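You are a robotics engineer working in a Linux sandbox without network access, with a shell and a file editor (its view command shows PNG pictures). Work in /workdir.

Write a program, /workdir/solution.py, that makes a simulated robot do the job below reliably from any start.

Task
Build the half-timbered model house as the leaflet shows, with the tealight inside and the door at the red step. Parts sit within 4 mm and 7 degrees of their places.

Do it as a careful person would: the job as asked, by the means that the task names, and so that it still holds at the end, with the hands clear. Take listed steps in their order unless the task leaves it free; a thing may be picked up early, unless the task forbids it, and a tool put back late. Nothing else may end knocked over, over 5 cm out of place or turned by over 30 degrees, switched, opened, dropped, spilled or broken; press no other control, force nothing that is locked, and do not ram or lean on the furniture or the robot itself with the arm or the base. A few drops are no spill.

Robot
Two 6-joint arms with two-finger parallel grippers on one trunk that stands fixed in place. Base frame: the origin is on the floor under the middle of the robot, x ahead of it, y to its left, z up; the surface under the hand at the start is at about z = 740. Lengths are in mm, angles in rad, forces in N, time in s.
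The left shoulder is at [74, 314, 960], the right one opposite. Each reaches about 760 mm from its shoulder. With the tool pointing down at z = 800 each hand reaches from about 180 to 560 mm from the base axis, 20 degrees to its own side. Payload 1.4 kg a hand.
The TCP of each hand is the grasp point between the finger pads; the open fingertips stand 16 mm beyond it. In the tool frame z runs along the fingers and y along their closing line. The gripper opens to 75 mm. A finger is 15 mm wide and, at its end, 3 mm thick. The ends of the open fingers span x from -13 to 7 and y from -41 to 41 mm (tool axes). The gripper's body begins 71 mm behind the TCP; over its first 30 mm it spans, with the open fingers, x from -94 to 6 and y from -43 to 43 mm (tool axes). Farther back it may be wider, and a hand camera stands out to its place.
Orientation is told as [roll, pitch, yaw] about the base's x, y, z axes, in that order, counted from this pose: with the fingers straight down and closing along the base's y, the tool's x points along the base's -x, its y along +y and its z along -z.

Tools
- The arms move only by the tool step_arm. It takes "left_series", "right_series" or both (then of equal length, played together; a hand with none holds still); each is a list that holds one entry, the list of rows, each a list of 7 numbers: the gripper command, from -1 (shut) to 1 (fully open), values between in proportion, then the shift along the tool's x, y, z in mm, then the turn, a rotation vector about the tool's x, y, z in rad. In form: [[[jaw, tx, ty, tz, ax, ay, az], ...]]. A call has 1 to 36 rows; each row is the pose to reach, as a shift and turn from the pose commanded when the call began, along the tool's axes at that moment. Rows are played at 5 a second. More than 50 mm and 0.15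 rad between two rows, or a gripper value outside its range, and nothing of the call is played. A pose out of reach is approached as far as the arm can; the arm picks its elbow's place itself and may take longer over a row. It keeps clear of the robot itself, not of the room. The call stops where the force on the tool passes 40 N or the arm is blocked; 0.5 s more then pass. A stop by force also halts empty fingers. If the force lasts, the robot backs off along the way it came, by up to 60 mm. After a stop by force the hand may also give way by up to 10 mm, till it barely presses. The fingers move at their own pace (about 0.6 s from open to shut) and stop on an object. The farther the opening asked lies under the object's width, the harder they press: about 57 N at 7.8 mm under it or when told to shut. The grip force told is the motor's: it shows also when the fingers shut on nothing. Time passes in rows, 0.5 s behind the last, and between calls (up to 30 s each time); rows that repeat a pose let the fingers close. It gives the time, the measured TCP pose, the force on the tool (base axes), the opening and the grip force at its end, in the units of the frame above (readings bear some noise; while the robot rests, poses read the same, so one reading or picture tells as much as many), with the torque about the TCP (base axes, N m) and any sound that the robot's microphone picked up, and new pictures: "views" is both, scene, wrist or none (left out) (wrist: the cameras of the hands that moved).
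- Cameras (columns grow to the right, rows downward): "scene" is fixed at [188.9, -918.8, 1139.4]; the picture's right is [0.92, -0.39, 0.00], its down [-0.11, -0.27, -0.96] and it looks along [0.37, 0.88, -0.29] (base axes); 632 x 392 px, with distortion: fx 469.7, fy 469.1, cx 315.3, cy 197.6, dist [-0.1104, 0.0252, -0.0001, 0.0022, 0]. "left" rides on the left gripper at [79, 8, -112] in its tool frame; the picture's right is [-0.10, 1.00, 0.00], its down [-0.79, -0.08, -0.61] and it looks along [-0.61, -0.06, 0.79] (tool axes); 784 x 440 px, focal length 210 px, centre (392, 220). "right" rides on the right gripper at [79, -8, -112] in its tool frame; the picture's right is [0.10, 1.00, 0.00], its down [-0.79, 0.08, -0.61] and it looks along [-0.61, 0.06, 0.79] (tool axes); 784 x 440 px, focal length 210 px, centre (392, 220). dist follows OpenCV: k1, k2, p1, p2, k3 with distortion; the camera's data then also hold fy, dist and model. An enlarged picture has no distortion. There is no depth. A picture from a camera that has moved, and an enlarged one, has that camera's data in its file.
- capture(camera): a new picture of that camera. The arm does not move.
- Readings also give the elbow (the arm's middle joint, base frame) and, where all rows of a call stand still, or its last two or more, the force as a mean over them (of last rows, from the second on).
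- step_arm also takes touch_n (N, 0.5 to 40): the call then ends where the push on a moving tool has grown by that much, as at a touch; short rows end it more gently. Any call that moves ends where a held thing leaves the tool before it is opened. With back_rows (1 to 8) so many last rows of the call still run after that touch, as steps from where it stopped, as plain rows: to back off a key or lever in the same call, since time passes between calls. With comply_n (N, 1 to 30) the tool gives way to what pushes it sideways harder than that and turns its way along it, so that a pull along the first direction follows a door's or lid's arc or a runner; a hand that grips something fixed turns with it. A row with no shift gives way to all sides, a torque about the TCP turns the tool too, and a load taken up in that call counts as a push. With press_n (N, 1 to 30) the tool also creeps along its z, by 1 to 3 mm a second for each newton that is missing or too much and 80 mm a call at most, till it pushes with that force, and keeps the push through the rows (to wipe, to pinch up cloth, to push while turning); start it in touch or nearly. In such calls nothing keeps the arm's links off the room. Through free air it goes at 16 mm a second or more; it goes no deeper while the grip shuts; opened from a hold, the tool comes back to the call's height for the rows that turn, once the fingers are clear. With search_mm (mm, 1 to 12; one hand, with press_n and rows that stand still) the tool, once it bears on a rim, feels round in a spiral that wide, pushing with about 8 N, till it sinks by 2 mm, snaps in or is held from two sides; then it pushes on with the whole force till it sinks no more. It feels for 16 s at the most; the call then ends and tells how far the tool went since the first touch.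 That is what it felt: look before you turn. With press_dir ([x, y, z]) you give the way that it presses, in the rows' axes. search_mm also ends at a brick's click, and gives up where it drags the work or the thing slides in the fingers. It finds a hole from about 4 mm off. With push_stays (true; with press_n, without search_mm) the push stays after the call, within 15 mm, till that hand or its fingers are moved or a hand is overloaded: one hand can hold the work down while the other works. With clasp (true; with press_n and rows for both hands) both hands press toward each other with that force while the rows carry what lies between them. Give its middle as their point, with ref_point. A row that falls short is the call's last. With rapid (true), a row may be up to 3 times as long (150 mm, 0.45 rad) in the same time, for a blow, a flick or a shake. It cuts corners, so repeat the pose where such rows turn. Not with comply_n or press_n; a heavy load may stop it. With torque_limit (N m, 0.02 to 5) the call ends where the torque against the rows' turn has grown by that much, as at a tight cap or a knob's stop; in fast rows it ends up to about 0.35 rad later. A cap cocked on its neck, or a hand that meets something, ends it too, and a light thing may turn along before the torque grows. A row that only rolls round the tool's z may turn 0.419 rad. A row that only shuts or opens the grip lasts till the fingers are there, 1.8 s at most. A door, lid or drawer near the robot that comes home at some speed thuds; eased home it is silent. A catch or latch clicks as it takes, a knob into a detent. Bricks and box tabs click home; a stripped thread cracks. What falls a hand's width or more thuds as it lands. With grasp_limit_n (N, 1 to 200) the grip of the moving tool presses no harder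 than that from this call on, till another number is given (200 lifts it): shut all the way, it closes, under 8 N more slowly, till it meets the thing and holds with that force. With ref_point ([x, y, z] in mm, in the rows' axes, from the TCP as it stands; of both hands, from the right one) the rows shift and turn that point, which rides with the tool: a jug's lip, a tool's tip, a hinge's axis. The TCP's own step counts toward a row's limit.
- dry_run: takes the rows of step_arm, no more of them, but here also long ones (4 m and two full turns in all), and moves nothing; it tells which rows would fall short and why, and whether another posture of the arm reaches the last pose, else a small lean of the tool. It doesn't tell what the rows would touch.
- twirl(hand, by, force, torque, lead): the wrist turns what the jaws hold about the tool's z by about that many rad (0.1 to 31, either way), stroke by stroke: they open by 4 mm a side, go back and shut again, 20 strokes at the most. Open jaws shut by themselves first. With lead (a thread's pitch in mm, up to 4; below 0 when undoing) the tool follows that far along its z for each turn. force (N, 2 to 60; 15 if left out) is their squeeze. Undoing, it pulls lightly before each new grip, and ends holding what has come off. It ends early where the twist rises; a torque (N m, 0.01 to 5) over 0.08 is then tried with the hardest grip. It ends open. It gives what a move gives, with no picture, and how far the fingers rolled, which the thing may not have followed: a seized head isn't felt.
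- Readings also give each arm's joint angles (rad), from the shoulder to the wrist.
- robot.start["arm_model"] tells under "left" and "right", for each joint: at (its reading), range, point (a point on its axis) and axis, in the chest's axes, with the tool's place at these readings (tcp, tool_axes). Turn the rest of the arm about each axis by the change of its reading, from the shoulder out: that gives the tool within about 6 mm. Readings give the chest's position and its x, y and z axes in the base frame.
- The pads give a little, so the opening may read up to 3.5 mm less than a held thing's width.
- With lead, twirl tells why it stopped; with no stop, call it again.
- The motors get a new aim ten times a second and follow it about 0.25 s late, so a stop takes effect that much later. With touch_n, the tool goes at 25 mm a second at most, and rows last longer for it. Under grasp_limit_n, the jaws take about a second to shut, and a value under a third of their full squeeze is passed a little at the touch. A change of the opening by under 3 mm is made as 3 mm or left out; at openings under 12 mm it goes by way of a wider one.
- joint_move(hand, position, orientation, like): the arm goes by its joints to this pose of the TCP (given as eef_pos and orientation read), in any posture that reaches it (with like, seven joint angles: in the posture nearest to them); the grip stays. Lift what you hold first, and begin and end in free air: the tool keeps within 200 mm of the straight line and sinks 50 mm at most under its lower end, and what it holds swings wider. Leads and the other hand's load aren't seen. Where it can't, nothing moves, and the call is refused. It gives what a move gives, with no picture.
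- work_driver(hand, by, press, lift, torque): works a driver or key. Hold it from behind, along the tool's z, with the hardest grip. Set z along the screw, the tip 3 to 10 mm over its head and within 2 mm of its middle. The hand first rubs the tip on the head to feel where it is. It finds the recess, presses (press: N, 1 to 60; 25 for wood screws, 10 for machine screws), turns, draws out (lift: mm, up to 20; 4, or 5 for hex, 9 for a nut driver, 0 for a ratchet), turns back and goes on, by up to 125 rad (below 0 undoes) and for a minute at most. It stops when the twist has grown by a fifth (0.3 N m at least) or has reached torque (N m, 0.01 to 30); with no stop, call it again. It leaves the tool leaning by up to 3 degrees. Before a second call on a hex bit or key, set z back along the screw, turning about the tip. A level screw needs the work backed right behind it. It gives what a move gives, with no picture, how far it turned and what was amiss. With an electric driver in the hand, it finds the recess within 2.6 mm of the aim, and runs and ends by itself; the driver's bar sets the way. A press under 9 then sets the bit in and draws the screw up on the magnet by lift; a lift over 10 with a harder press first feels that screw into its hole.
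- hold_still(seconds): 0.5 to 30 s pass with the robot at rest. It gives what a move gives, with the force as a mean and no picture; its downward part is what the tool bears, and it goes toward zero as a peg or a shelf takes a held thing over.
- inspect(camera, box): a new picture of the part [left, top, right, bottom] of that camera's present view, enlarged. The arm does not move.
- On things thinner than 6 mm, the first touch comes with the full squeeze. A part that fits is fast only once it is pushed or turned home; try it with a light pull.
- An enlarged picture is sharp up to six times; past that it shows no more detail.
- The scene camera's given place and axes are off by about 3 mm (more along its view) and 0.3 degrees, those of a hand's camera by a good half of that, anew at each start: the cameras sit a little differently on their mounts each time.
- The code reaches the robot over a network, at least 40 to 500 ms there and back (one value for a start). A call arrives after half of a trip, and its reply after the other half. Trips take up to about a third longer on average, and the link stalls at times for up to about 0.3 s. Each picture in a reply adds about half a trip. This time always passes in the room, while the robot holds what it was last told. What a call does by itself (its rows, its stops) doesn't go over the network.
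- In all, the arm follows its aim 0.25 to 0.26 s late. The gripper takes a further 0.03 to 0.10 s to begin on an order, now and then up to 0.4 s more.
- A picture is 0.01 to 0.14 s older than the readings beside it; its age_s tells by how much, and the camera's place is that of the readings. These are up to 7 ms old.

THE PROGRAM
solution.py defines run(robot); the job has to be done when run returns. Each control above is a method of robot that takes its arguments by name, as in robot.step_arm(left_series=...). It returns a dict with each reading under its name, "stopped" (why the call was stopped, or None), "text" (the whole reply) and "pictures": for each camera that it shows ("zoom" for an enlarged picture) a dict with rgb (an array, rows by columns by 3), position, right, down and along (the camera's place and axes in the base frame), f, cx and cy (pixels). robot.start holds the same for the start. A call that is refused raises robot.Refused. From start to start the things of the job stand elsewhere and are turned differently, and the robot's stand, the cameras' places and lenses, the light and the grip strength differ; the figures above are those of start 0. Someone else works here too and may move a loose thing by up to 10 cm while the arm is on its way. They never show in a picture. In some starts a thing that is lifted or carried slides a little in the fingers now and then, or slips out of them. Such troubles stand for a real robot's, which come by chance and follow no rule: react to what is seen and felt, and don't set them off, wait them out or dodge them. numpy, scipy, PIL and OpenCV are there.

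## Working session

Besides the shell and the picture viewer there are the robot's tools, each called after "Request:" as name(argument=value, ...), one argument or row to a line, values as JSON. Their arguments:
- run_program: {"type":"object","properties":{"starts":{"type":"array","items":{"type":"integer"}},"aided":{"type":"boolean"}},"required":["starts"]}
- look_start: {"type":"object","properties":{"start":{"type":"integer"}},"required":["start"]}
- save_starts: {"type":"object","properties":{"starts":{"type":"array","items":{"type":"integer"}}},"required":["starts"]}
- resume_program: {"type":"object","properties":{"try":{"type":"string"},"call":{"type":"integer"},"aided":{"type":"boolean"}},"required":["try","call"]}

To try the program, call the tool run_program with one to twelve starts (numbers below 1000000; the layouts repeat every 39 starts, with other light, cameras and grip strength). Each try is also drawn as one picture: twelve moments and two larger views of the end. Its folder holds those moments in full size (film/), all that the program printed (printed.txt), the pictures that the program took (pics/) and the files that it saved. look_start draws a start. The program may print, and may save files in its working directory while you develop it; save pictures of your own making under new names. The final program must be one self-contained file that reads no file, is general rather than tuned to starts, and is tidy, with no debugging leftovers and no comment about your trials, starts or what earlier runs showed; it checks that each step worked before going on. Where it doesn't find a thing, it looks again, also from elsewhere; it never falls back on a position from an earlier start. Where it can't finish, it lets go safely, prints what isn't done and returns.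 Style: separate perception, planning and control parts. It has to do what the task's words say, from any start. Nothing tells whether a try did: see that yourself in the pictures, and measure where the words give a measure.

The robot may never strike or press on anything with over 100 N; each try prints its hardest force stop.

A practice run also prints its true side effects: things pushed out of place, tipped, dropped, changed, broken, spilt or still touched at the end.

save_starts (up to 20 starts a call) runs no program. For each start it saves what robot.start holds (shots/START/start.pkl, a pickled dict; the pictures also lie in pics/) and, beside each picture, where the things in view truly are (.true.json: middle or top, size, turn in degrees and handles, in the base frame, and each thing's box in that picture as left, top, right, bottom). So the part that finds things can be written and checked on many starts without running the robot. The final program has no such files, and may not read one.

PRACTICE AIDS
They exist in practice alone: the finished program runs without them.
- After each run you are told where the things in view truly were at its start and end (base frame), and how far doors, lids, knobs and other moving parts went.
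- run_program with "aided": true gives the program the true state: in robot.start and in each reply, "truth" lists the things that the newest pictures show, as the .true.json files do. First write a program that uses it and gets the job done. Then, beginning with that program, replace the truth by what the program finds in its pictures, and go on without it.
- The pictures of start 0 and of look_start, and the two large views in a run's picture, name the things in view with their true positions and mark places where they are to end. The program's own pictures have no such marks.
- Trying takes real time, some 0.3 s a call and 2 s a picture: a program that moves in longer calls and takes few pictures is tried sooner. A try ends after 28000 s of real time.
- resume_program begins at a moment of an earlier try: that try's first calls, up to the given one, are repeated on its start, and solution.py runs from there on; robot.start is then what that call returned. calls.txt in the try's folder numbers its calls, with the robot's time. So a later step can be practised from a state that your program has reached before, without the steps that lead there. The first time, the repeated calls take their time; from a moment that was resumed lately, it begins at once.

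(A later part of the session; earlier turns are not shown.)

```bash
cd /workdir && cat src/55_plan.py
```

```text
# ======================================================================
# Planning: which hand takes a part how, and the ways to and from it
# ======================================================================

LEANS = np.r_[-70:-40:5, -40:40:10, 40:71:5] * DEG
SIDE_LEANS = np.r_[-90, -80, 80, 90] * DEG  # for parts that can come to lie on a side
SLACK_TURNS = np.array([-45, -30, -15, 15, 30, 45]) * DEG  # the closing fingers turn a loose part
SLACK_TILTS = np.array([-9, -6, -3, 3, 6, 9]) * DEG  # a racked part gives way in its slot
REGRASP_COST, SNAG_COST = 2.5, 2.0
OUT_OF_REACH = 12.0  # what a place costs at which a hand can't work
ENTRY_GAP = 3.0
HAND_CORNERS = np.vstack([PALM.corners, CAMERA_MOUNT.corners])


class Goal:
    """A pose for a part on a support (None: the table), which guides it over the given depth."""

    def __init__(self, support, place, depth, final=False):
        self.support, self.place, self.depth, self.final = support, place, depth, final

    @property
    def pose(self):
        return self.place if self.support is None else self.support.pose @ self.place

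    @property
    def way_out(self):
        return self.pose[:3, 2] if self.depth else UP

    def variants(self, kind):
        return [Goal(self.support, self.place @ turn, self.depth, self.final) for turn in kind.turns]


class Grips:
    """Ways to hold a kind of part: the tool's poses in the part's frame, with widths and costs."""

    def __init__(self, kind):
        leans = np.r_[LEANS, SIDE_LEANS if kind.falls and not kind.fallen_holds else []]
        rows = [(point, angle - np.pi / 2 + flip, lean, width, cost, fallen)
                for fallen, holds in enumerate((kind.holds, kind.fallen_holds)) for point, angle, width, cost in holds
                for flip in (0, np.pi) for lean in (leans if width > 10 else LEANS)]
        pads, rolls, leans, self.widths, self.costs, fallen = (np.array(column, float) for column in zip(*rows))
        turns = rot_z(rolls) @ rot_y(leans) @ FINGERS_DOWN
        self.tools = pose(pads - PAD * turns[:, :, 2], turns)
        if kind.fallen_holds:
            self.tools[fallen > 0] = pose(rotation=np.round(kind.falls[0]).T) @ self.tools[fallen > 0]
        self.pads = apply(self.tools, (0, 0, PAD))
        self.bearings = np.unique(np.round(np.c_[rolls, leans, fallen], 3), axis=0, return_inverse=True)[1].ravel()
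        self.makeshift = self.costs >= MAKESHIFT
        self.usual = (np.round(leans / DEG) % 10 == 0) & (self.costs < 0.39)
        self.plain = self.usual & (np.round(leans / DEG) % 20 == 0) & (np.round(rolls / DEG) % 45 == 0)
        self.costs += 0.7 * np.minimum(np.abs(leans) / (45 * DEG), 1.6) ** 2


grips_for = functools.cache(Grips)


def guided_depth(thing):
    """How far a thing has to be drawn out of where it is."""
    if thing.support is None:
        return 0.0
    return thing.kind.depth if thing.support.kind is PLINTH else RACK_DEPTH


def slack_turns(kind):
    """The angles by which the closing fingers may have to turn a loose part, with their costs."""
    return [(0.0, 0.0)] + [(angle, 1.5 + 4.2 * (abs(angle) / kind.slack) ** 1.4) for angle in SLACK_TURNS if abs(angle) < kind.slack + DEG]


def posture_costs(hand, tools, margin=0.0):
    """The cost of reaching each tool pose; infinite where the arm can't."""
    q = joints_for(tools, hand.side)
    costs = np.full(q.shape[:-1], np.inf)
    near = joint_room(q) > -0.12
    q = q[near]
    room = joint_room(q - hand.error_at(q)) - margin
    costs[near] = np.where(room > 0, 1.5 * np.maximum(1 - room / 0.4, 0) ** 2 + 0.4 * (q[:, 4] - np.pi / 2) ** 2, np.inf)
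    return costs


def free_height(depth):
    """About how far a part that is guided over this depth has to rise to be carried off."""
    return depth + (45 if depth > 50 else 18)


def is_like(tools, tool):
    """Which of the tool's poses lie within a finger's length and a few degrees of a given one."""
    cosines = ((tools[..., :3, :3] * tool[:3, :3]).sum((-1, -2)) - 1) / 2
    return (np.linalg.norm(tools[..., :3, 3] - tool[:3, 3], axis=-1) < 30) & (cosines > np.cos(12 * DEG))


def station_costs(room, tools, ways, depth):
    """Rough costs of working at these tool poses, with a part that is guided along the ways."""
    costs = posture_costs(room.hand, shifted(tools, ways * free_height(depth)))
    near = np.isfinite(costs)
    corners = apply(tools[near], HAND_CORNERS)
    clear = (corners[..., 2] - look_up(room.heights, corners)).min(-1) > 0
    clear &= room.link_headroom(chain(joints_for(tools[near], room.hand.side), room.hand.side)[0]) > -8
    costs[near] = np.where(clear, (costs[near] + posture_costs(room.hand, tools[near])) / 2, np.inf)
    costs[near] += sum(SNAG_COST * is_like(tools[near], snag) for snag in room.hand.snags)
    return costs


def costs_at_rests(room, kind, rests, wanted, slack=0.0):
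    """Rough costs of working at each rest with each of the wanted grips."""
    places = np.reshape([rest.pose for rest in rests], (-1, 1, 4, 4))
    places = pose(places[..., :3, 3], rot_z(slack) @ places[..., :3, :3])
    return station_costs(room, places @ grips_for(kind).tools[wanted], UP, 0)


def least_at_rests(rooms, kind, rests, grip_costs):
    """The least rough cost at each rest, given what each grip costs with each hand."""
    return np.hstack([costs_at_rests(room, kind, rests, np.isfinite(costs)) + costs[np.isfinite(costs)]
                      for room, costs in zip(rooms, grip_costs)]).min(1, initial=np.inf)


class Leg:
    """Corners of a way from a station into free air, as shifts of the tool, and the hand's opening on it."""

    def __init__(self, cost=np.inf, corners=(), opening=FULL_OPENING):
        self.cost, self.corners, self.opening = cost, corners, opening


def empty_leg(room, part, tool, openings, stick=()):
    """The best way for the hand, bare or with a stick, to a part that stands in the room, or away from it."""
    across = tool[:3, 1]
    upward = UP if stick else unit(UP - across * across[2])
    directions = [-tool[:3, 2]] + ([upward] if upward @ tool[:3, 2] > -0.97 else [])
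    best, crowded = Leg(), room.including(part)
    for (opening, cost), direction in itertools.product(openings, directions):
        bodies = hand_bodies(opening)
        ends, rest = bodies[:2] + list(stick), bodies[2:]
        way = cost < best.cost and crowded.way_to_free_air(tool, np.zeros(3), direction, cover_of(ends + rest), 30)
        if not way:
            continue
        tools = shifted(tool, way[0][1::2])
        cost += np.linalg.norm(way[0][-1]) / 400
        cost += room.tightness(min(room.floor_clearance(rest, tools), clearance(rest, tools, crowded.bodies)), 3.5)
        if cost < best.cost and min(room.floor_clearance(ends, tools) + room.allowance, clearance(ends, tools, [part])) > 0.4:
            cost += room.tightness(clearance(ends, tools, room.bodies), 2.0)
            if cost < best.cost:
                best = Leg(cost, [way[0][-1]], opening)
    return best


def laden_leg(room, kind, grip, width, tool, depth):
    """The best way for a hand with a part in it between free air and the part's seat."""
    held = [(kind.hull, inverse(grip))]
    movers = hand_bodies(width)
    out = (tool @ inverse(grip))[:3, 2] if depth else UP
    home = unit((arm_base(room.hand.side) - tool[:3, 3]) * [1, 1, 0])
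    guided = out * (depth + ENTRY_GAP)
    for cost, direction in ((0.0, out), (0.2, unit(UP + 0.5 * home)), (0.4, unit(UP + 1.5 * home))):
        way = room.way_to_free_air(tool, guided, direction, cover_of(movers + held), 10)
        if not way:
            continue
        offsets, entry = way
        tools = shifted(tool, offsets)
        if cost and clearance(held, tools[entry + 1::2], room.bodies) < 1.2:
            continue
        cost += room.tightness(min(room.floor_clearance(movers[2:], tools[:1]), clearance(movers[2:], tools[::2], room.bodies)), 3.5)
        cost += room.tightness(clearance(movers[:2], tools[::2], room.bodies), 2.0)
        if np.isfinite(cost):
            return Leg(cost, [guided, offsets[-1]], width)
    return Leg()


class Taking:
    """A hand takes a part: the grip that it ends with, and the tool's pose on the part as it lies."""

    def __init__(self, room, kind, place, depth, grip, station, width, cost):
        self.hand, self.grip, self.station, self.width = room.hand, grip, station, width
        tool = place @ station
        slack = gap(grip, station)[1]
        gaps = (FULL_OPENING,) if slack > 12 * DEG else (24, 14)
        self.approach = empty_leg(room, Body(kind.hull, place), tool,
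                                  [(min(width + extra, FULL_OPENING), 0.6 * k) for k, extra in enumerate(gaps)])
        self.lift = laden_leg(room, kind, grip, width, tool, depth) if np.isfinite(self.approach.cost) else Leg()
        self.cost = cost + self.approach.cost + self.lift.cost


class Setting:
    """A hand sets a part down at a goal."""

    def __init__(self, room, kind, goal, grip, width, cost=0.0):
        self.hand, self.goal, self.grip = room.hand, goal, grip
        tool = goal.pose @ grip
        self.entry = laden_leg(room, kind, grip, width, tool, goal.depth)
        openings = [(min(width + extra, FULL_OPENING), 0.4 * k) for k, extra in enumerate((18, 11))]
        self.retreat = empty_leg(room, Body(kind.hull, goal.pose), tool, openings) if np.isfinite(self.entry.cost) else Leg()
        self.cost = cost + self.entry.cost + self.retreat.cost


class Takings:
    """All ways for one hand to take a part that lies at a given pose, checked only when asked for."""

    def __init__(self, room, kind, place, depth, slack=True):
        self.room, self.kind, self.place, self.depth = room, kind, place, depth
        self.grips = grips = grips_for(kind)
        tweaks = [(rot_exp(place[2, :3] * angle), cost) for angle, cost in slack_turns(kind) if slack and depth == 0 or not angle]
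        if slack and depth == RACK_DEPTH:
            along = np.cross(grips.tools[:, :3, 1], UP)
            tweaks += [(Rotation.from_rotvec(along * angle).as_matrix(), 0.3 + (angle / (4.5 * DEG)) ** 2) for angle in SLACK_TILTS]
        self.stations = np.array([turned_about(grips.tools, grips.pads, turn) for turn, _ in tweaks])
        self.rough = station_costs(room, place @ self.stations, place[:3, 2] if depth else UP, depth)
        self.rough += grips.costs + np.array([cost for _, cost in tweaks])[:, None]
        self.costs = self.rough.min(0)
        self.checked = {}

    def check(self, number):
        """The best real taking with this grip; its cost replaces the rough one."""
        if number not in self.checked:
            grips = self.grips
            tries = [Taking(self.room, self.kind, self.place, self.depth, grips.tools[number], self.stations[k, number],
                            grips.widths[number], self.rough[k, number])
                     for k in np.argsort(self.rough[:, number])[:2] if np.isfinite(self.rough[k, number])]
            self.checked[number] = min(tries, key=lambda each: each.cost)
            self.costs[number] = self.checked[number].cost
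        return self.checked[number]

    def least_cost(self, most=6):
        for _ in range(most):
            if np.isinf(self.costs.min()) or self.costs.argmin() in self.checked:
                break
            self.check(self.costs.argmin())
        return min((each.cost for each in self.checked.values()), default=np.inf)

    def narrowed(self):
        """Drops all grips but some of different bearings that pass the check, and gives the costs."""
        costs, bearings = np.full_like(self.costs, np.inf), set()
        for number in np.argsort(self.costs)[:np.isfinite(self.costs).sum()]:
            if len(bearings) == 20 or len(self.checked) > (70 if self.place[2, 2] > 0.99 else 400):
                break
            if self.grips.bearings[number] not in bearings and np.isfinite(self.check(number).cost):
                costs[number] = self.costs[number]
                bearings.add(self.grips.bearings[number])
        self.costs = costs
        return costs


class Settings:
    """All ways for one hand to set a part down at a goal, checked only when asked for."""

    def __init__(self, room, kind, goal, wanted=slice(None)):
        self.room, self.kind, self.goals, self.grips = room, kind, goal.variants(kind), grips_for(kind)
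        tools = np.array([each.pose for each in self.goals])[:, None] @ self.grips.tools[wanted]
        self.costs = np.full((len(self.goals), len(self.grips.tools)), np.inf)
        self.costs[:, wanted] = station_costs(room, tools, goal.way_out, goal.depth)
        self.costs[:, self.grips.makeshift & goal.final] = np.inf
        self.checked = {}

    def check(self, turn, number):
        if (turn, number) not in self.checked:
            self.checked[turn, number] = Setting(self.room, self.kind, self.goals[turn], self.grips.tools[number],
                                                 self.grips.widths[number], self.costs[turn, number])
            self.costs[turn, number] = self.checked[turn, number].cost
        return self.checked[turn, number]

    def narrowed(self):
        """Drops all grips but some of different bearings that pass the check, and gives the least cost of each."""
        totals, costs, bearings = self.costs + self.grips.costs, np.full_like(self.costs, np.inf), set()
        for turn, number in zip(*np.unravel_index(np.argsort(totals, None)[:np.isfinite(totals).sum()], totals.shape)):
            if len(bearings) == 20 or len(self.checked) > 70:
                break
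            if self.grips.bearings[number] not in bearings and np.isfinite(self.check(turn, number).cost):
                costs[turn, number] = self.costs[turn, number]
                bearings.add(self.grips.bearings[number])
        self.costs = costs
        return costs.min(0)


class Transfer:
    def __init__(self, taking=None, setting=None):
        self.taking, self.setting, self.thing = taking, setting, None
        self.cost = np.inf if taking is None else taking.cost + setting.cost


def rough_cost(pairs):
    return min((takings.costs + settings.costs).min() for takings, settings in pairs)


def best_transfer(pairs, most=60, limit=np.inf):
    """The cheapest transfer among pairs of takings and settings of the same hand."""
    best = Transfer()
    for _ in range(most):
        totals = [takings.costs + settings.costs for takings, settings in pairs]
        pick = int(np.argmin([total.min() for total in totals]))
        if totals[pick].min() >= min(best.cost - 0.5, limit):
            break
        (takings, settings), (turn, number) = pairs[pick], np.unravel_index(totals[pick].argmin(), totals[pick].shape)
        if np.isfinite(takings.check(number).cost):
            best = min(best, Transfer(takings.check(number), settings.check(turn, number)), key=lambda each: each.cost)
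    return best


class Planner:
    def __init__(self, world):
        self.world, self.ground, self.rng = world, None, np.random.default_rng(0)
        self.waiting = {}  # for each hand, the joint angles at which it waits while the other works
        self.allowance = 0.0

    def standing(self, without=()):
        """The robot's stand and the things, but for some; those in a hand or lost don't count."""
        return [Body(STAND_BERTH, np.eye(4))] + [Body(thing.kind.hull, thing.pose) for thing in self.world.things
                                                 if thing not in without and thing.support not in self.world.hands and thing.known]

    def loose_parts(self):
        return [thing for thing in self.world.things if thing.support is None and thing.known and thing.kind.holds]

    def free_table(self, bodies, overhang):
        """How far each cell of the map lies from these bodies, from foreign things and from the table's edge."""
        return np.minimum(distance_within(Room(None, self.ground.heights, bodies).heights <= TABLE_Z),
                          self.ground.inland + overhang)

    def room(self, hand, without=(), other_joints=()):
        """The room for one hand, without some things; the other arm waits, or stands in each of the given postures."""
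        other = self.world.other(hand)
        bodies = self.standing(without) + [Body(PILLAR, pose(arm_base(other.side)))]
        movers = [(HAND_BERTH, np.eye(4))] + [(thing.kind.hull, thing.place) for thing in self.world.riders(other)]
        for joints in other_joints or [self.waiting[other]]:
            points, _, tool = chain(joints, other.side)
            bodies += [Body(shape, tool @ inner) for shape, inner in movers]
            bodies += [Body(LINK_BERTH, pose(centre)) for centre in link_balls(points)]
        return Room(hand, self.ground.heights, bodies, allowance=self.allowance)

    def room_beside(self, hand, thing, tool, width):
        """The room for a hand that works on a part in the other hand, whose tool stands at this pose."""
        room = self.room(hand, [thing], [joints_for(tool, -hand.side)])
        other = [Body(shape, tool @ inner) for shape, inner in hand_bodies(width, FINGER_BERTHS)]
        return Room(hand, room.floor, self.standing([thing]) + other, room.heights)

    def takings(self, thing):
        return [Takings(self.room(hand, [thing]), thing.kind, thing.pose, guided_depth(thing)) for hand in self.world.hands]

    @staticmethod
    def pairs(all_takings, goal):
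        return [(takings, Settings(takings.room, takings.kind, goal, np.isfinite(takings.costs))) for takings in all_takings]

    def next_transfer(self, things, goals):
        """Which of the like things to move next, toward which of the goals, and how; None if there is no way."""
        kind, takings = things[0].kind, [self.takings(thing) for thing in things]
        pairs = [[self.pairs(each, goal) for goal in goals] for each in takings]
        to_take = [min(OUT_OF_REACH, *(each.costs.min() for each in both)) for both in takings]
        to_set = [min(OUT_OF_REACH, *((Settings(each.room, kind, goal).costs + each.grips.costs).min() for each in takings[0]))
                  for goal in goals]
        rough = np.minimum([[rough_cost(each) for each in row] for row in pairs], np.add.outer(to_take, to_set) + 2 * REGRASP_COST)
        matched = sorted(zip(*linear_sum_assignment(rough ** 2)), key=lambda match: rough[match])
        best = Transfer()
        for i, j in matched:
            transfer = best_transfer(pairs[i][j], limit=best.cost)
            if transfer.cost < best.cost:
                best, transfer.thing = transfer, things[i]
            if best.cost < 2 * REGRASP_COST:
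                return best
        others = sorted(set(np.ndindex(rough.shape)) - set(matched), key=lambda match: rough[match])
        for i, j in matched + others[:4] * (best.thing is None):
            transfer = best_transfer(pairs[i][j])
            cost, transfer = min((transfer.cost, transfer), self.regrasp(things[i], takings[i], goals[j], best.cost), key=lambda each: each[0])
            if cost < best.cost:
                transfer.thing = things[i]
                return transfer
        return best if best.thing else None

    def rests_for(self, thing, bodies):
        """Goals at which a part can be left for a new grip: in a rack, upright on the table, or lying as it has fallen."""
        kind, loose = thing.kind, thing.support is None
        racks = [(rack, place) for rack in self.world.things for racked, place in RACKED.get(rack.kind, ())
                 if np.allclose(racked.hull.high[:2], kind.hull.high[:2]) and kind.depth == racked.depth]
        turns = np.arange(0, 4, 1 if kind.stand else 2) * np.pi / 2
        rests = [Goal(rack, place @ pose(rotation=rot_z(turn)), RACK_DEPTH) for rack, place in racks for turn in turns
                 if all(gap(rider.place, place)[0] > 15 for rider in self.world.riders(rack) if rider is not thing)]
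        if not racks or loose and not kind.stand:
            rests += self.table_rests(kind, bodies)
        if loose and thing.pose[2, 2] < 0.9 and kind.falls:
            sides = [fall @ turn[:3, :3] for fall in kind.falls for turn in kind.turns]
            rests += self.table_rests(kind, bodies, max(sides, key=lambda side: side[2] @ thing.pose[2, :3]))
        return rests

    def table_rests(self, kind, bodies, turn=np.eye(3)):
        """Free spots on the table, with as many in a narrow nook as in a like patch of open room."""
        free, count = self.free_table(bodies, 3), 80000
        places = pose(self.rng.uniform((200, -620, 0), (720, 620, 0), (count, 3)), rot_z(self.rng.uniform(-np.pi, np.pi, count)))
        places = places @ kind.lying(turn, TABLE_Z)
        places = places[look_up(free, apply(places, kind.hull.solids[0].corners)).min(1) > 15]
        _, patches, crowds = np.unique(np.round(spot_of(places) / 50), return_inverse=True, return_counts=True)
        places = places[np.argsort(self.rng.random(len(places)) * crowds[patches])[:3000]]
        return [Goal(None, place, 0.0) for place in places[look_up(free, apply(places, kind.hull.cover)).min(1) > 15]]

    def shortlist(self, costs, count):
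        """The numbers of some low costs: the lowest first, and then more and more widely picked ones."""
        luck = self.rng.gumbel(size=len(costs))
        picks = np.concatenate([np.argsort(costs - weight * luck)[:count // 3] for weight in (0, 0.3, 1)])
        return [number for number in dict.fromkeys(picks) if np.isfinite(costs[number])]

    def regrasp(self, thing, takings, goal, limit=np.inf):
        """The cost of reaching a goal by way of one rest, or else of a few, and the transfer to the first."""
        kind, rests = thing.kind, self.rests_for(thing, self.standing([thing]))
        grips, rooms = grips_for(kind), [each.room for each in takings]
        finals = [Settings(room, kind, goal) for room in rooms]
        there = least_at_rests(rooms, kind, rests, [each.narrowed() for each in takings])
        onward = least_at_rests(rooms, kind, rests, [each.narrowed() + grips.costs for each in finals]) + REGRASP_COST
        best = limit, Transfer()
        for k in self.shortlist(there + onward, 18):
            if there[k] + onward[k] < best[0] - 1.5:
                first = best_transfer(self.pairs(takings, rests[k]), 12)
                second = [(Takings(each.room, kind, rests[k].pose, rests[k].depth, False), each) for each in finals]
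                if first.cost < best[0]:
                    onward[k] = REGRASP_COST + best_transfer(second, 20).cost
                    best = min(best, (first.cost + onward[k], first), key=lambda each: each[0])
        if np.isinf(best[0]) and np.isfinite(there).any() and np.isfinite(onward).any():
            links = [np.hstack([costs_at_rests(room, kind, rests, grips.usual, angle) + grips.costs[grips.usual] / 2 for room in rooms])
                     + cost for angle, cost in slack_turns(kind)]
            leaving, coming = np.min(links, 0), links[0]
            onward = (leaving + (coming + onward[:, None]).min(0)).min(1) + REGRASP_COST
            for _ in range(2):
                onward = np.minimum(onward, (leaving + (coming + onward[:, None]).min(0)).min(1) + REGRASP_COST)
            for k in self.shortlist(there + onward, 45):
                first = best_transfer(self.pairs(takings, rests[k]), 12)
                if np.isfinite(first.cost):
                    return first.cost + onward[k], first
        return best

    def clearing(self, thing, kept_free):
        """A transfer that takes a part off some room that is needed, to where it is easy to take again."""
        kind, takings = thing.kind, self.takings(thing)
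        grips, rests = grips_for(kind), self.rests_for(thing, self.standing([thing]) + kept_free)
        later = [each.room.including(kept_free[-1]) for each in takings]
        there = least_at_rests([each.room for each in takings], kind, rests, [each.narrowed() for each in takings])
        again = least_at_rests(later, kind, rests, [np.where(grips.plain, grips.costs, np.inf)] * 2)
        best = Transfer()
        for k in self.shortlist(there + np.minimum(again, 8), 12):
            transfer = best_transfer(self.pairs(takings, rests[k]), 12)
            if transfer.cost < best.cost:
                transfer.cost += min(Takings(room, kind, transfer.setting.goal.pose, 0.0, False).least_cost() for room in later)
                best = min(best, transfer, key=lambda each: each.cost)
        best.thing = thing
        return best if np.isfinite(best.cost) else None

    def setting_for(self, hand, thing, goals):
        """The best way to set down a held thing as it now sits in the fingers."""
        room, grip = self.room(hand), inverse(thing.place)
        costs = np.array([station_costs(room, (goal.pose @ grip)[None], goal.way_out, goal.depth)[0] for goal in goals])
        tries = [Setting(room, thing.kind, goals[k], grip, hand.opening, costs[k]) for k in self.shortlist(costs, 24)]
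        return min((each for each in tries if np.isfinite(each.cost)), key=lambda each: each.cost, default=None)
```

```bash
cd /workdir && cat src/68_lookout.py && cat src/20_parts.py
```

```text
# ======================================================================
# Perception at work: finding the kit, and checking each step
# ======================================================================

SURVEY_POSES = [(-3 * DEG, 270, 1015), (25 * DEG, 370, 1105)]  # lean, reach and height of the tools
LOOK_SPOTS = [(x, y, TABLE_Z) for x in (620, 350) for y in (-400, -50, 100, 450)]
LOOSE_KINDS = (PLINTH, PANEL_RACK, POST_RACK, FRAME, ROOF, ROOF, GABLE, GABLE, RIDGE, CHIMNEY, TEALIGHT)
UNSEEN = pose((0, 0, -5000))
IN_RACK = spread(0.4, 0.4, 0.2, 1 * DEG, 1 * DEG, 2 * DEG)
SEATED = spread(0.6, 0.6, 0.2, 0.5 * DEG, 0.5 * DEG, 1.5 * DEG)
ASTRAY = spread([3] * 3, [5 * DEG] * 3)
LEANING = spread(2.5, 2.5, 2, 9 * DEG, 9 * DEG, 5 * DEG)
SEARCH_RADIUS = 160.0


def sliding(thing, shift, turn, rise=0.0):
    """The doubt that comes of sliding over the table, in the thing's axes."""
    axes = adjoint(pose(rotation=thing.pose[:3, :3].T))
    return axes @ spread(shift, shift, rise, rise / 170, rise / 170, turn) @ axes.T


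def between_pads(thing, shift, turn, across=0.0, tilt=0.0):
    """The doubt that comes of sliding between the fingers, in the thing's axes."""
    axes = adjoint(inverse(thing.place) @ pose((0, 0, PAD)))
    return axes @ spread(shift, across, shift, tilt, turn, tilt) @ axes.T


def corners_of(thing):
    return apply(thing.pose, thing.kind.hull.corners)


def base_of(thing):
    """The thing that stands on the table or is in a hand, with this one on it."""
    return base_of(thing.support) if isinstance(thing.support, Thing) else thing


def offset_between(kind, place, other):
    """How far the middle of a thing lies from where it would at another pose, and how far it is turned."""
    middle = pose(kind.shape.middle)
    distance, angle = min((gap(place @ middle, other @ turn @ middle) for turn in kind.turns), key=lambda each: each[1])
    if kind.shape.round_about_z:
        angle = np.arccos(min(1.0, place[:3, 2] @ other[:3, 2]))
    return distance, angle


class Lookout:
    def __init__(self, crew):
        self.crew, self.world, self.cameras, self.sight = crew, crew.world, crew.cameras, Sight(crew.world)
        for kind in LOOSE_KINDS:
            thing = self.world.add_thing(kind, None, UNSEEN, ON_TABLE)
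            for racked, place in RACKED.get(kind, ()):
                self.world.add_thing(racked, thing, place, IN_RACK)

    def survey(self):
        """Finds the kit on the table; looks from more places for what doesn't show at first."""
        planner, views = self.crew.planner, []
        for lean, reach, height in SURVEY_POSES:
            for hand, arm in self.crew.arms.items():
                tool = pose(arm_base(hand.side) * [1, 1, 0] + (reach, 0, height), rot_y(-lean) @ FINGERS_DOWN)
                with contextlib.suppress(Trouble):
                    arm.travel([hand.joints, joints_for(tool, hand.side)])
                views.append(self.cameras[hand].wide_view())
                planner.waiting[hand] = hand.joints
        missing = [thing for thing in self.world.things if thing.support is None and not self.sight.find(views, thing)]
        planner.ground = Ground(self.sight, views)
        for spot in LOOK_SPOTS:
            if missing and (view := self.view_from_elsewhere(np.array(spot))):
                missing = [thing for thing in missing if not self.sight.find([view], thing)]
                planner.ground.add(self.sight, [view])

    def view_from_elsewhere(self, spot, distance=380.0, radius=SEARCH_RADIUS):
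        """A view of the table round a spot, from a new place each time; None if no hand gets there."""
        for hand in sorted(self.world.hands, key=lambda hand: hand.side * spot[1] + self.crew.rng.normal(0, 80)):
            last = unit(hand.camera.pose[:3, 3] - spot)
            joints = viewpoint(self.crew.planner.room(hand), self.crew.cover(hand), spot, distance, 55 * DEG, self.crew.rng,
                               lambda q, cameras: 12 * np.maximum(unit(cameras - spot) @ last - 0.8, 0))
            with contextlib.suppress(Trouble):
                if joints is not None:
                    self.crew.make_way_for(hand)
                    self.crew.go_to(hand, joints)
                    return self.view_round(hand, spot, radius)
        return None

    def view_round(self, hand, spot, radius=SEARCH_RADIUS):
        return self.cameras[hand].view_of(np.c_[circle(radius, *spot[:2], 8), np.full(8, TABLE_Z + 30)], 0)

    def looks(self, spot):
        """Views round a spot, if there is one, and then of the whole table; each with the distance to search within."""
        if spot is not None:
            yield [self.view_round(hand, spot) for hand in self.world.hands], SEARCH_RADIUS
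        for each, radius in [(spot, SEARCH_RADIUS)] * 3 * (spot is not None) + [(np.array(each), np.inf) for each in LOOK_SPOTS]:
            if view := self.view_from_elsewhere(each):
                yield [view], radius

    def search(self, thing):
        """Looks for a thing in the seats that it may have dropped into, near where it was, and then everywhere."""
        spot = np.r_[apply(thing.pose, thing.kind.shape.middle)[:2], TABLE_Z] if thing.known else None
        boards = [each for each in self.world.things if each.kind in BOARD_TOPS and each.known and thing.kind.holds]
        low = [body for body in self.crew.planner.standing([thing]) if body.high[2] < TABLE_Z + 55]
        floors = Room(None, np.full(MAP_SIZE, TABLE_Z), low).heights
        highest = cv2.dilate(floors, disc(20)) + 5
        thing.seat = None
        if thing.kind.holds:
            self.world.reset(thing, None, UNSEEN, ON_TABLE)
        for views, radius in self.looks(spot):
            for goal in thing.haunts:
                if self.shows_at(views, thing, goal, SURE_FIT):
                    return self.accept(thing, goal)
                self.world.reset(thing, None, UNSEEN, ON_TABLE)

            def allowed(points):
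                near = spot is None or np.linalg.norm(points[:, :2] - spot[:2], axis=1) < radius
                return near & in_work_area(points) & (points[:, 2] < look_up(highest, points))

            quality = self.sight.find(views, thing, allowed, boards, floors)
            plain = quality > PLAIN_FIT and stands_on_table(thing.kind, thing.pose) and not thing.kind.slender
            if plain or quality and self.look_closer(thing):
                return self.crew.planner.ground.add(self.sight, views)
            if thing.kind.holds:
                self.world.reset(thing, None, UNSEEN, ON_TABLE)
        self.world.reset(thing, None, UNSEEN, ON_TABLE)

    def look_closer(self, thing):
        """Measures a thing that seems to have been found from near by, from two sides; tells whether it is there."""
        views, middle, size = [], apply(thing.pose, thing.kind.shape.middle), thing.kind.shape.radius
        for _ in range(2):
            view = self.view_from_elsewhere(middle, 200 + size, 40 + size)
            there = view and self.sight.follow(view, thing, spread([5] * 3, [7 * DEG] * 3))
            if there is False:
                return False
            views += [view] * bool(there)
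        if views and thing.kind in (CORNER_POST, WALL_POST):
            self.sight.pick_turn(views, thing, np.arange(4 // len(thing.kind.turns)) * np.pi / 2)
        return bool(views)

    def locate(self, hand, thing, leeway=(10, 7 * DEG)):
        """Measures a thing that a hand works on; tells whether it is there, or None if it is hidden."""
        base = base_of(thing)
        view = self.cameras[hand].view_of(np.vstack([corners_of(thing), corners_of(base)]), 10 + leeway[0])
        there = self.sight.follow(view, base, (sliding if base.support is None else between_pads)(base, *leeway))
        if there and base is not thing and self.sight.follow(view, thing, LEANING, POOR_FIT, 0.3) is False:
            raise Missing(thing)
        return there

    def sight_work(self, hand, thing, goal, close):
        """Measures a held part against the place where it goes, with both cameras."""
        support, corners = goal.support, thing.kind.hull.corners
        foot = corners[corners[:, 2] < 20]
        points = np.vstack([apply(thing.pose, foot if close else corners), apply(goal.pose @ pose((0, 0, goal.depth)), foot)])
        views = [self.cameras[hand].view_of(points if close or support is None else np.vstack([points, corners_of(support)]),
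                                            35 if close else 10)]
        if support is not None and self.sight.follow(views[0], support, sliding(support, 8, 5 * DEG)) is False and not close:
            raise Missing(support)
        found = self.sight_part(views[0], thing, goal)
        if support is not None:
            view = self.cameras[self.world.other(hand)].view_of(np.vstack([points, corners_of(support)]), 10)
            if self.sight.follow(view, support):
                views.append(view)
                found = self.sight_part(view, thing, goal) or found
        if found is False and support is not None:
            raise Trouble(f"the {thing.kind.name} doesn't show in the hand")
        if goal.final and not close:
            self.review(views)

    def sight_part(self, view, thing, goal):
        """Measures a held part, which may have slid in the fingers, and the parts that it is to rest on."""
        for carrier in self.world.carriers(thing.kind) if goal.final else ():
            self.sight.follow(view, carrier)
        return (self.sight.follow(view, thing, between_pads(thing, 4, 8 * DEG))
                or self.sight.follow(view, thing, between_pads(thing, 9, 22 * DEG)))

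    def review(self, views):
        """Looks whether the parts that were built in are still there."""
        for thing in self.world.things:
            if thing.built and self.sight.is_gone(views, thing):
                thing.haunts = [thing.seat]
                raise Missing(thing)

    def shows_at(self, views, thing, goal, least=GOOD_FIT):
        """Takes a part to stand at a goal, and tells whether the views show it there or close by."""
        support, shown = goal.support, False
        self.world.reset(thing, support, inverse(support.pose) @ self.world.seat_pose(thing.kind, goal), SEATED)
        views = [view for view in views if self.sight.follow(view, support, sliding(support, 8, 5 * DEG)) is not False]
        for view in sorted(views, key=lambda view: -self.sight.extent(view, thing)):
            leeway = None if shown else ASTRAY if goal.final else LEANING
            shown = self.sight.follow(view, thing, leeway, least, 0.1, witnesses=[each for each in views if each is not view]) or shown
        return shown

    @staticmethod
    def accept(thing, goal):
        distance, angle = offset_between(thing.kind, thing.pose, goal.pose)
        if distance > 3.5 or angle > 6 * DEG:
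            raise Trouble(f"the {thing.kind.name} stands {distance:.1f} mm and {angle / DEG:.0f} degrees off")
        thing.seat = goal if goal.final else None

    def confirm(self, hand, thing, goal):
        """Looks whether a part that was let go stands at its goal."""
        points = np.vstack([corners_of(thing), corners_of(goal.support)])
        views = [self.cameras[each].view_of(points) for each in (hand, self.world.other(hand))]
        if not self.shows_at(views, thing, goal):
            raise Missing(thing)
        self.accept(thing, goal)
        if goal.final:
            self.review(views)
# ======================================================================
# The kit: what each part looks like, where it can be held, where it goes
# ======================================================================

COLOURS = {
    "unknown": (0, 0, 0), "hand": (30, 30, 30), "table": (70, 86, 64), "wood": (150, 115, 76),
    "stone": (82, 77, 71), "red": (108, 40, 31), "brass": (110, 78, 20), "dark": (14, 11, 9),
    "timber": (52, 37, 29), "plaster": (135, 130, 118), "brick": (104, 62, 45),
    "green": (40, 80, 55), "blue": (38, 67, 117), "yellow": (157, 137, 71), "wax": (135, 129, 111),
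}
(UNKNOWN, HAND, TABLE, WOOD, STONE, RED, BRASS, DARK, TIMBER, PLASTER, BRICK, GREEN, BLUE,
 YELLOW, WAX) = range(len(COLOURS))

TABLE_Z = 740.0
BOARD_Z = 24.0
FRAME_Z = BOARD_Z + 78.0
GABLE_Z = FRAME_Z + 15.0
RIDGE_Z = GABLE_Z + 66.0
CHIMNEY_Z = RIDGE_Z + 22.0
SOCKETS = [(x, y) for x in (-75, 0, 75) for y in (-45, 45)]
ROOT_HALF = np.sqrt(0.5)
MAKESHIFT = 3.1


class Kind:
    """A kind of thing.

    A hold is a pad point, the closing direction, the width and a cost; from MAKESHIFT on, it only does
    for moving the thing about the table. A shove is the point where a fingertip goes, the way that it
    pushes, the height of the wall that it meets, and how high up that wall it may touch; with no wall,
    it presses on the top and drags. The falls are the turns by which the thing can come to lie on a
    side; fallen holds are told for the thing as it lies after the first of them. The slack is how far
    the closing fingers can turn it on the table.
    """

    def __init__(self, name, solids, hull=None, turns=1, holds=(), depth=0.0, stand=0.0, weight=0.2, shoves=(), falls=(),
                 fallen_holds=(), slack=30 * DEG):
        self.name, self.weight, self.shoves, self.falls, self.slack = name, weight, shoves, falls, slack
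        self.shape = Shape(solids, round_about_z=turns > 4)
        self.hull = self.shape if hull is None else Shape(hull)
        self.turns = [flat_pose(0, 0, 0, 2 * np.pi * k / turns) for k in range(turns)]
        self.holds, self.fallen_holds = holds, fallen_holds
        self.depth = depth  # how far it is guided, along its own z, on the way into its place
        self.stand = stand  # height of its origin over the table when it stands upright
        self.slender = bool(falls) and self.hull.high[2] > 60
        self.leanings = [rot_exp(rot_log(falls[0]) * share) for share in (0.28, 0.5, 0.84) if self.slender]

    def lying(self, turn, floor):
        """Its pose when it lies turned like this on a floor, with its middle over the origin."""
        return pose(np.r_[-(turn @ self.shape.middle)[:2], floor - (self.hull.corners @ turn[2]).min()], turn)


def bar(a, b, width):
    """The outline of a strip between two points."""
    a, b = np.array(a, float), np.array(b, float)
    side = unit(np.array([a[1] - b[1], b[0] - a[0]])) * width / 2
    return [a - side, b - side, b + side, a + side]


def shoves_around(half_x, half_y, along_x, along_y, floor, wall, highest=np.inf, askew=(0.0,)):
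    """Shoves against the four walls of a rectangle."""
    return [(point, heading + turn, wall, highest) for turn in askew for s in (-1, 1) for point, heading in
            [((x, s * half_y, floor), -s * np.pi / 2) for x in along_x]
            + [((s * half_x, y, floor), (s + 1) * np.pi / 2) for y in along_y]]


def drags_from(points, turns=(-90, -60, -30, 0, 30, 60, 90)):
    """Drags from points on a top, and from those opposite, away from the middle."""
    return [((s * x, s * y, z), np.arctan2(s * y, s * x) + turn * DEG, 0, np.inf) for x, y, z in points for s in (-1, 1) for turn in turns]


def side_falls(count):
    return [rot_y(np.pi / 2) @ rot_z(k * np.pi / 2) for k in range(count)]


def shallow_holds(z, aside, width, cost):
    """Holds near each face of a square upright, for the fingertips alone."""
    return [((-s * aside * np.sin(angle), s * aside * np.cos(angle), z), angle, width, cost)
            for angle in (0, np.pi / 2) for s in (-1, 1)]


def plinth_kind():
    hull = [block(-104.5, 104.5, -74.6, 74.6, 0, 12, STONE), block(-88, 88, -58, 58, 12, BOARD_Z, WOOD),
            block(-59.8, -15.2, -72.8, -58, 12, 20.5, RED)]
    outer, inner = circle(22.8, sides=14), circle(20, sides=14)
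    ring = [prism([outer[k - 1], outer[k], inner[k], inner[k - 1]], BOARD_Z, 27.3, BRASS) for k in range(14)]
    holes = [block(x - 6.45, x + 6.45, y - 6.45, y + 6.45, BOARD_Z - 0.3, BOARD_Z + 0.02, DARK)
             for x, y in SOCKETS]
    shoves = [(point, *rest) for point, *rest in shoves_around(88, 58, (-73, -40, 0, 40, 73), (-43, 0, 43), 12, 12, askew=(-0.2, 0.2))
              if not (point[1] == -58 and -70 < point[0] < -5)]
    return Kind("plinth", hull + ring + holes, hull + [prism(circle(23.1, sides=8), BOARD_Z, 28, BRASS)],
                weight=12.0, shoves=shoves)


def tealight_kind():
    body = prism(circle(19, sides=32), 0, 18.2, WAX)
    flame = [taper(circle(2.9, sides=10), circle(3.9, sides=10), 18.2, 22.5, BRASS),
             taper(circle(3.9, sides=10), circle(1.1, sides=10), 22.5, 32.5, BRASS)]
    hull = [prism(circle(18.8, sides=12), 0, 18.2, WAX), block(-3.5, 3.5, -3.5, 3.5, 18.2, 33, BRASS)]
    holds = [((0, 0, z), angle, 38, cost) for angle in np.arange(12) * np.pi / 12
             for z, cost in ((16.0, 0.0), (19.0, 0.6))]
    shoves = [((-19 * np.cos(angle), -19 * np.sin(angle), 9), angle, 9, 9) for angle in np.arange(24) * np.pi / 12]
    return Kind("tealight", [body] + flame, hull, 12, holds, 3.0, shoves=shoves, falls=side_falls(1), slack=0.0)


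def post_kind(name, peg, corner):
    if corner:
        body = [(-10, 6, -10, 6), (6, 10, -10, -3.6), (-10, -3.6, 6, 10), (3.6, 10, 3.6, 10)]
    else:
        body = [(-6, 6, -3.6, 3.6), (-10, 10, 3.6, 10), (-10, 10, -10, -3.6)]
    tenon = block(-5.8, 5.8, -5.8, 5.8, -11, 0, TIMBER)
    top = 78 + peg
    solids = [block(*sides, 0, 78, TIMBER) for sides in body] + [
        tenon, prism(circle(3.9, sides=12), 78, top - 2, WOOD),
        taper(circle(3.9, sides=12), circle(2.7, sides=12), top - 2, top, WOOD)]
    hull = [block(-10, 10, -10, 10, 0, 78, TIMBER), tenon, prism(circle(4, sides=6), 78, top, WOOD)]
    holds = [((0, 0, z), angle, 20, cost) for angle in (0, np.pi / 2) for z, cost in ((60, 0.0), (68, 0.2))]
    holds += shallow_holds(60, 5, 20, 1.5) + [((0, 0, z), angle, 20, MAKESHIFT) for angle in (0, np.pi / 2) for z in (14, 36)]
    return Kind(name, solids, hull, 1 if corner else 2, holds, 11.0, 11.0, falls=side_falls(4 if corner else 2))


def panel_kind(name, half, ground, prints):
    solids = [block(-half, half, -2.98, 2.98, 0, 77, WOOD), block(0.02 - half, half - 0.02, -3, 3, 0.02, 76.98, ground)]
    solids += [prism(outline, -3.01 - 0.01 * k, 3.01 + 0.01 * k, colour, 1)
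               for k, (outline, colour) in enumerate(prints)]
    holds = [((x, 0, z), np.pi / 2, 6, abs(x) / 40 + cost) for x in (0, -8, 8, -15, 15)
             for z, cost in ((62, 0.0), (69, 0.4))]
    holds += [((0, y, z), 0, 2 * half, MAKESHIFT) for y in (-8.5, 8.5) for z in (44, 64) if 2 * half < 65]
    return Kind(name, solids, [block(-half, half, -3, 3, 0, 77, ground)], 2, holds, 78.0, falls=[rot_x(np.pi / 2)])


def braces(half):
    return [(bar((-half * side, 2.5), (half * side, 74.5), 6.8), TIMBER) for side in (-1, 1)]


def frame_kind():
    beams = [block(-85, 85, 35, 55, 0, 14.8, TIMBER), block(-85, 85, -55, -35, 0, 14.8, TIMBER)]
    beams += [block(x - 10, x + 10, -35, 35, 0, 14.8, TIMBER) for x in (-75, 0, 75)]
    holes = [prism(circle(4.75, x, y, 12), 14.5, 14.82, DARK) for x, y in SOCKETS]
    holds = [((0, y, z), 0, 20, abs(y) / 20 + cost) for y in (0, -12, 12) for z, cost in ((11.5, 0.0), (14.5, 0.6))]
    shoves = shoves_around(85, 55, (-65, 0, 65), (-35, 35), 2, 13) + shoves_around(-65, -35, (-37, 37), (0,), 2, 13)
    return Kind("timber frame", beams + holes, beams, 2, holds, 25.0, weight=1.1, shoves=shoves)


def gable_kind():
    beam = block(-10, 10, -80, 80, 0, 12, TIMBER)
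    wall = prism([(-70, 12), (70, 12), (16, 66), (-16, 66)], -4, 4, PLASTER, 0)
    extras, prints = [], [rectangle(-3.6, 3.6, 12, 65.98), rectangle(-40, 40, 34, 39.8)]
    for s in (-1, 1):
        extras.append(prism([(7.7 * s, 66), (16 * s, 66), (7.7 * s, 74.1)], -4, 4, TIMBER, 0))
        extras.append(prism([(70.7 * s, 12), (80 * s, 12), (76.3 * s, 17.6)], -6, 6, TIMBER, 0))
        prints.append([(60.3 * s, 12), (69.9 * s, 12), (15.9 * s, 65.98), (6.3 * s, 65.98)])
    prints = [prism(outline, -4.02, 4.02, TIMBER, 0) for outline in prints]
    holds = [((0, y, z), 0, 8, cost) for y, z, cost in ((0, 50, 0.0), (0, 58, 0.3), (-20, 48, 0.9), (20, 48, 0.9))]
    shoves = shoves_around(10, 80, (0,), (-74, 74), 2, 16, 9)
    ledges = [((6, y, z), 0, 12, MAKESHIFT + cost) for y in (-45, 45) for z, cost in ((12.7, 0.0), (15.3, 0.8))]
    return Kind("gable", [beam, wall] + extras + prints, [beam, wall] + extras, 2, holds, 10.0, weight=0.7, shoves=shoves,
                falls=[rot_y(95.5 * DEG)], fallen_holds=ledges, slack=45 * DEG)


def ridge_kind():
    hull = [block(-100, 100, -6.9, 6.9, 0, 22, TIMBER),
            taper(rectangle(-69, 69, -6.8, 6.8), rectangle(-70.4, 70.4, -6.8, 6.8), -6, 0, TIMBER),
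            block(-3.8, 3.8, -3.8, 3.8, 22, 31.7, WOOD)]
    holds = [((0, 0, z), np.pi / 2, 13.8, cost) for z, cost in ((12, 0.0), (17, 0.3))]
    holds += [((x, 0, 15), np.pi / 2, 13.8, 1.6) for x in (-30, 30)]
    holds += [((x, 0, 17), np.pi / 2, 13.8, 2.6) for x in (-50, 50)]
    holds += [((0, 0, z), 0, 7.6, MAKESHIFT) for z in (32, 34.5)]
    shoves = shoves_around(0, 6.9, (-60, -30, 30, 60), (), -4, 26, 6) + shoves_around(100, 6.9, (-88, 88), (0,), 2, 20, 12)
    across = [((x, -8, z), np.pi / 2, 28, MAKESHIFT + cost) for x in (-55, 55) for z, cost in ((3.0, 0.0), (5.7, 0.3))]
    return Kind("ridge beam", hull, hull, 2, holds, 8.1, 6.0, 0.5, shoves, [rot_x(np.pi / 2)], across, 45 * DEG)


def roof_kind():
    def at(x, up, back=0.0):
        """A point of the dormer, up its front and back from it."""
        return x, -25.6 + ROOT_HALF * (up + back), 6 + ROOT_HALF * (up - back)

    def pane(half, low, high, proud, colour):
        outline = rectangle(-half, half, low, high)
        return Solid([at(*p, -proud) for p in outline], [at(*p, 0.2) for p in outline], colour)

    front = [(-13.1, 29.5), (13.1, 29.5), (0, 41.6)]
    hull = [block(-100, 100, -42.95, 42.95, 0, 6, RED),
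            prism([at(0, 0)[1:], at(0, 29.5)[1:], at(0, 29.5, 29.5)[1:]], -13.1, 13.1, PLASTER, 0),
            Solid([at(*p, 0.05) for p in front], [at(*p, p[1]) for p in front], RED)]
    hull += [block(x - 4, x + 4, -26, 26, -5, 0, WOOD) for x in (-65.5, 65.5)]
    prints = [Solid([at(*p) for p in front], [at(*p, 0.05) for p in front], PLASTER),
              pane(7.8, 7.7, 27.4, 0.02, TIMBER), pane(6.0, 9.5, 25.6, 0.04, YELLOW)]
    holds = [((0, -4.7, z), 0, 26.2, cost) for z, cost in ((16.5, 0.0), (19, 0.4), (21, 1.0))]
    shoves = shoves_around(100, 43, (-85, -45, 0, 45, 85), (-28, 0, 28), -2, 8) + drags_from([(58, 0, 6)])
    return Kind("roof half", hull + prints, hull, 1, holds, 7.5, 5.0, 0.9, shoves)


def chimney_kind():
    solids = [block(-11.8, 11.8, -11.8, 11.8, 0, 34.5, BRICK), block(-13.7, 13.7, -13.7, 13.7, 34.5, 37.5, STONE)]
    holds = [((0, 0, z), angle, 27.4, cost) for angle in (0, np.pi / 2) for z, cost in ((31, 0.0), (36, 0.3))]
    return Kind("chimney", solids, solids, 4, holds + shallow_holds(37, 9, 27.4, 1.0), 9.7, weight=0.1,
                shoves=shoves_around(12, 12, (-4, 4), (-4, 4), 6, 31, 6), falls=side_falls(1))


PLINTH, TEALIGHT, FRAME = plinth_kind(), tealight_kind(), frame_kind()
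GABLE, RIDGE, ROOF, CHIMNEY = gable_kind(), ridge_kind(), roof_kind(), chimney_kind()
CORNER_POST, WALL_POST = post_kind("corner post", 25, True), post_kind("wall post", 13, False)
PLASTER_PANEL = panel_kind("plaster panel", 30.9, PLASTER,
                           braces(28.5) + [(rectangle(-30.85, 30.85, 35.4, 41.6), TIMBER)])
BRICK_PANEL = panel_kind("brick panel", 38.45, BRICK, braces(36))
DOOR_PANEL = panel_kind("door panel", 30.9, PLASTER,
                        [(rectangle(-21, 21, 0.1, 66.7), TIMBER), (rectangle(-18, 18, 0.1, 63.4), GREEN)])
WINDOW_PANEL = panel_kind("window panel", 30.9, PLASTER,
                          [(rectangle(-24.7, 24.7, 25.5, 64), BLUE), (rectangle(-12.5, 12.5, 28.5, 61.5), YELLOW),
                           (rectangle(-30.85, 30.85, 20.5, 25.5), TIMBER)])
POST_RACK = Kind("post rack", [block(-75, 75, -48, 48, 0, 16.7, WOOD)])
PANEL_RACK = Kind("panel rack", [block(-100, 100, -61, 61, 0, 16.7, WOOD)])
RACK_DEPTH = 13.0
BOARD_TOPS = {POST_RACK: 16.7, PANEL_RACK: 16.7, PLINTH: BOARD_Z}
LOPSIDED = (PLINTH, ROOF, POST_RACK)  # these look nearly the same when turned half round
TABLE_TOP = Shape([block(-3000, 3000, -3000, 3000, TABLE_Z - 30, TABLE_Z, TABLE)])

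RACKED = {
    POST_RACK: [(kind, flat_pose(x, y, 17, yaw * DEG)) for kind, x, y, yaw in (
        (CORNER_POST, -52, 26, 0), (CORNER_POST, 0, 26, -90), (CORNER_POST, 52, 26, 0),
        (CORNER_POST, -52, -26, -90), (WALL_POST, 0, -26, 0), (WALL_POST, 52, -26, -90))],
    PANEL_RACK: [(kind, pose((x, y, 4))) for kind, x, y in (
        (DOOR_PANEL, -54, -46), (WINDOW_PANEL, 54, -46), (PLASTER_PANEL, -54, 0),
        (PLASTER_PANEL, 54, 0), (BRICK_PANEL, -54, 46), (BRICK_PANEL, 54, 46))],
}


def roof_seat(yaw):
    """A roof half lies on the gables' slopes with its eave against their stops."""
    eave = pose((0, -70.3, GABLE_Z + 11.7), rot_x(45 * DEG))
    return flat_pose(0, 0, 0, yaw) @ eave @ pose((0, 42.95, 0))


# The parts that a part rests on, and the points on them that decide where it goes.
CARRIERS = {
    GABLE: (FRAME, [(x, y, 15) for x, y in SOCKETS]),
    RIDGE: (GABLE, [(0, 0, 66)]),
    ROOF: (GABLE, [(0, 0, 45)]),
    CHIMNEY: (RIDGE, [(-4, 0, 28), (4, 0, 28)]),
}
PEG_TOPS = (103.0, 91.0)  # a panel passes these on its way down to the grooves
ENTRY_SHIFTS = {ROOF: (0.0, 2.2)}  # where the way in lies beside the place itself
# Farther aside than this, a roof's runner rides on a gable, and a panel wedges the posts apart.
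SIDE_PLAY = {ROOF: 2.7} | {kind: 3.4 for kind, _ in RACKED[PANEL_RACK]}

# The leaflet's steps: the parts of each, with their places on the plinth.
LEAFLET = [
    [(TEALIGHT, pose((0, 0, BOARD_Z)))],
    [(CORNER_POST, flat_pose(x, y, BOARD_Z, yaw * DEG))
     for x, y, yaw in ((-75, -45, 0), (75, -45, 90), (75, 45, 180), (-75, 45, -90))],
    [(WALL_POST, pose((0, y, BOARD_Z))) for y in (-45, 45)],
    [(PLASTER_PANEL, pose((x, 45, BOARD_Z))) for x in (-37.5, 37.5)],
    [(BRICK_PANEL, flat_pose(x, 0, BOARD_Z, 90 * DEG)) for x in (-75, 75)],
    [(WINDOW_PANEL, pose((37.5, -45, BOARD_Z))), (DOOR_PANEL, pose((-37.5, -45, BOARD_Z)))],
    [(FRAME, pose((0, 0, FRAME_Z)))],
    [(GABLE, pose((x, 0, GABLE_Z))) for x in (-75, 75)],
    [(RIDGE, pose((0, 0, RIDGE_Z)))],
    [(ROOF, roof_seat(yaw)) for yaw in (0, np.pi)],
    [(CHIMNEY, pose((0, 0, CHIMNEY_Z)))],
]
```

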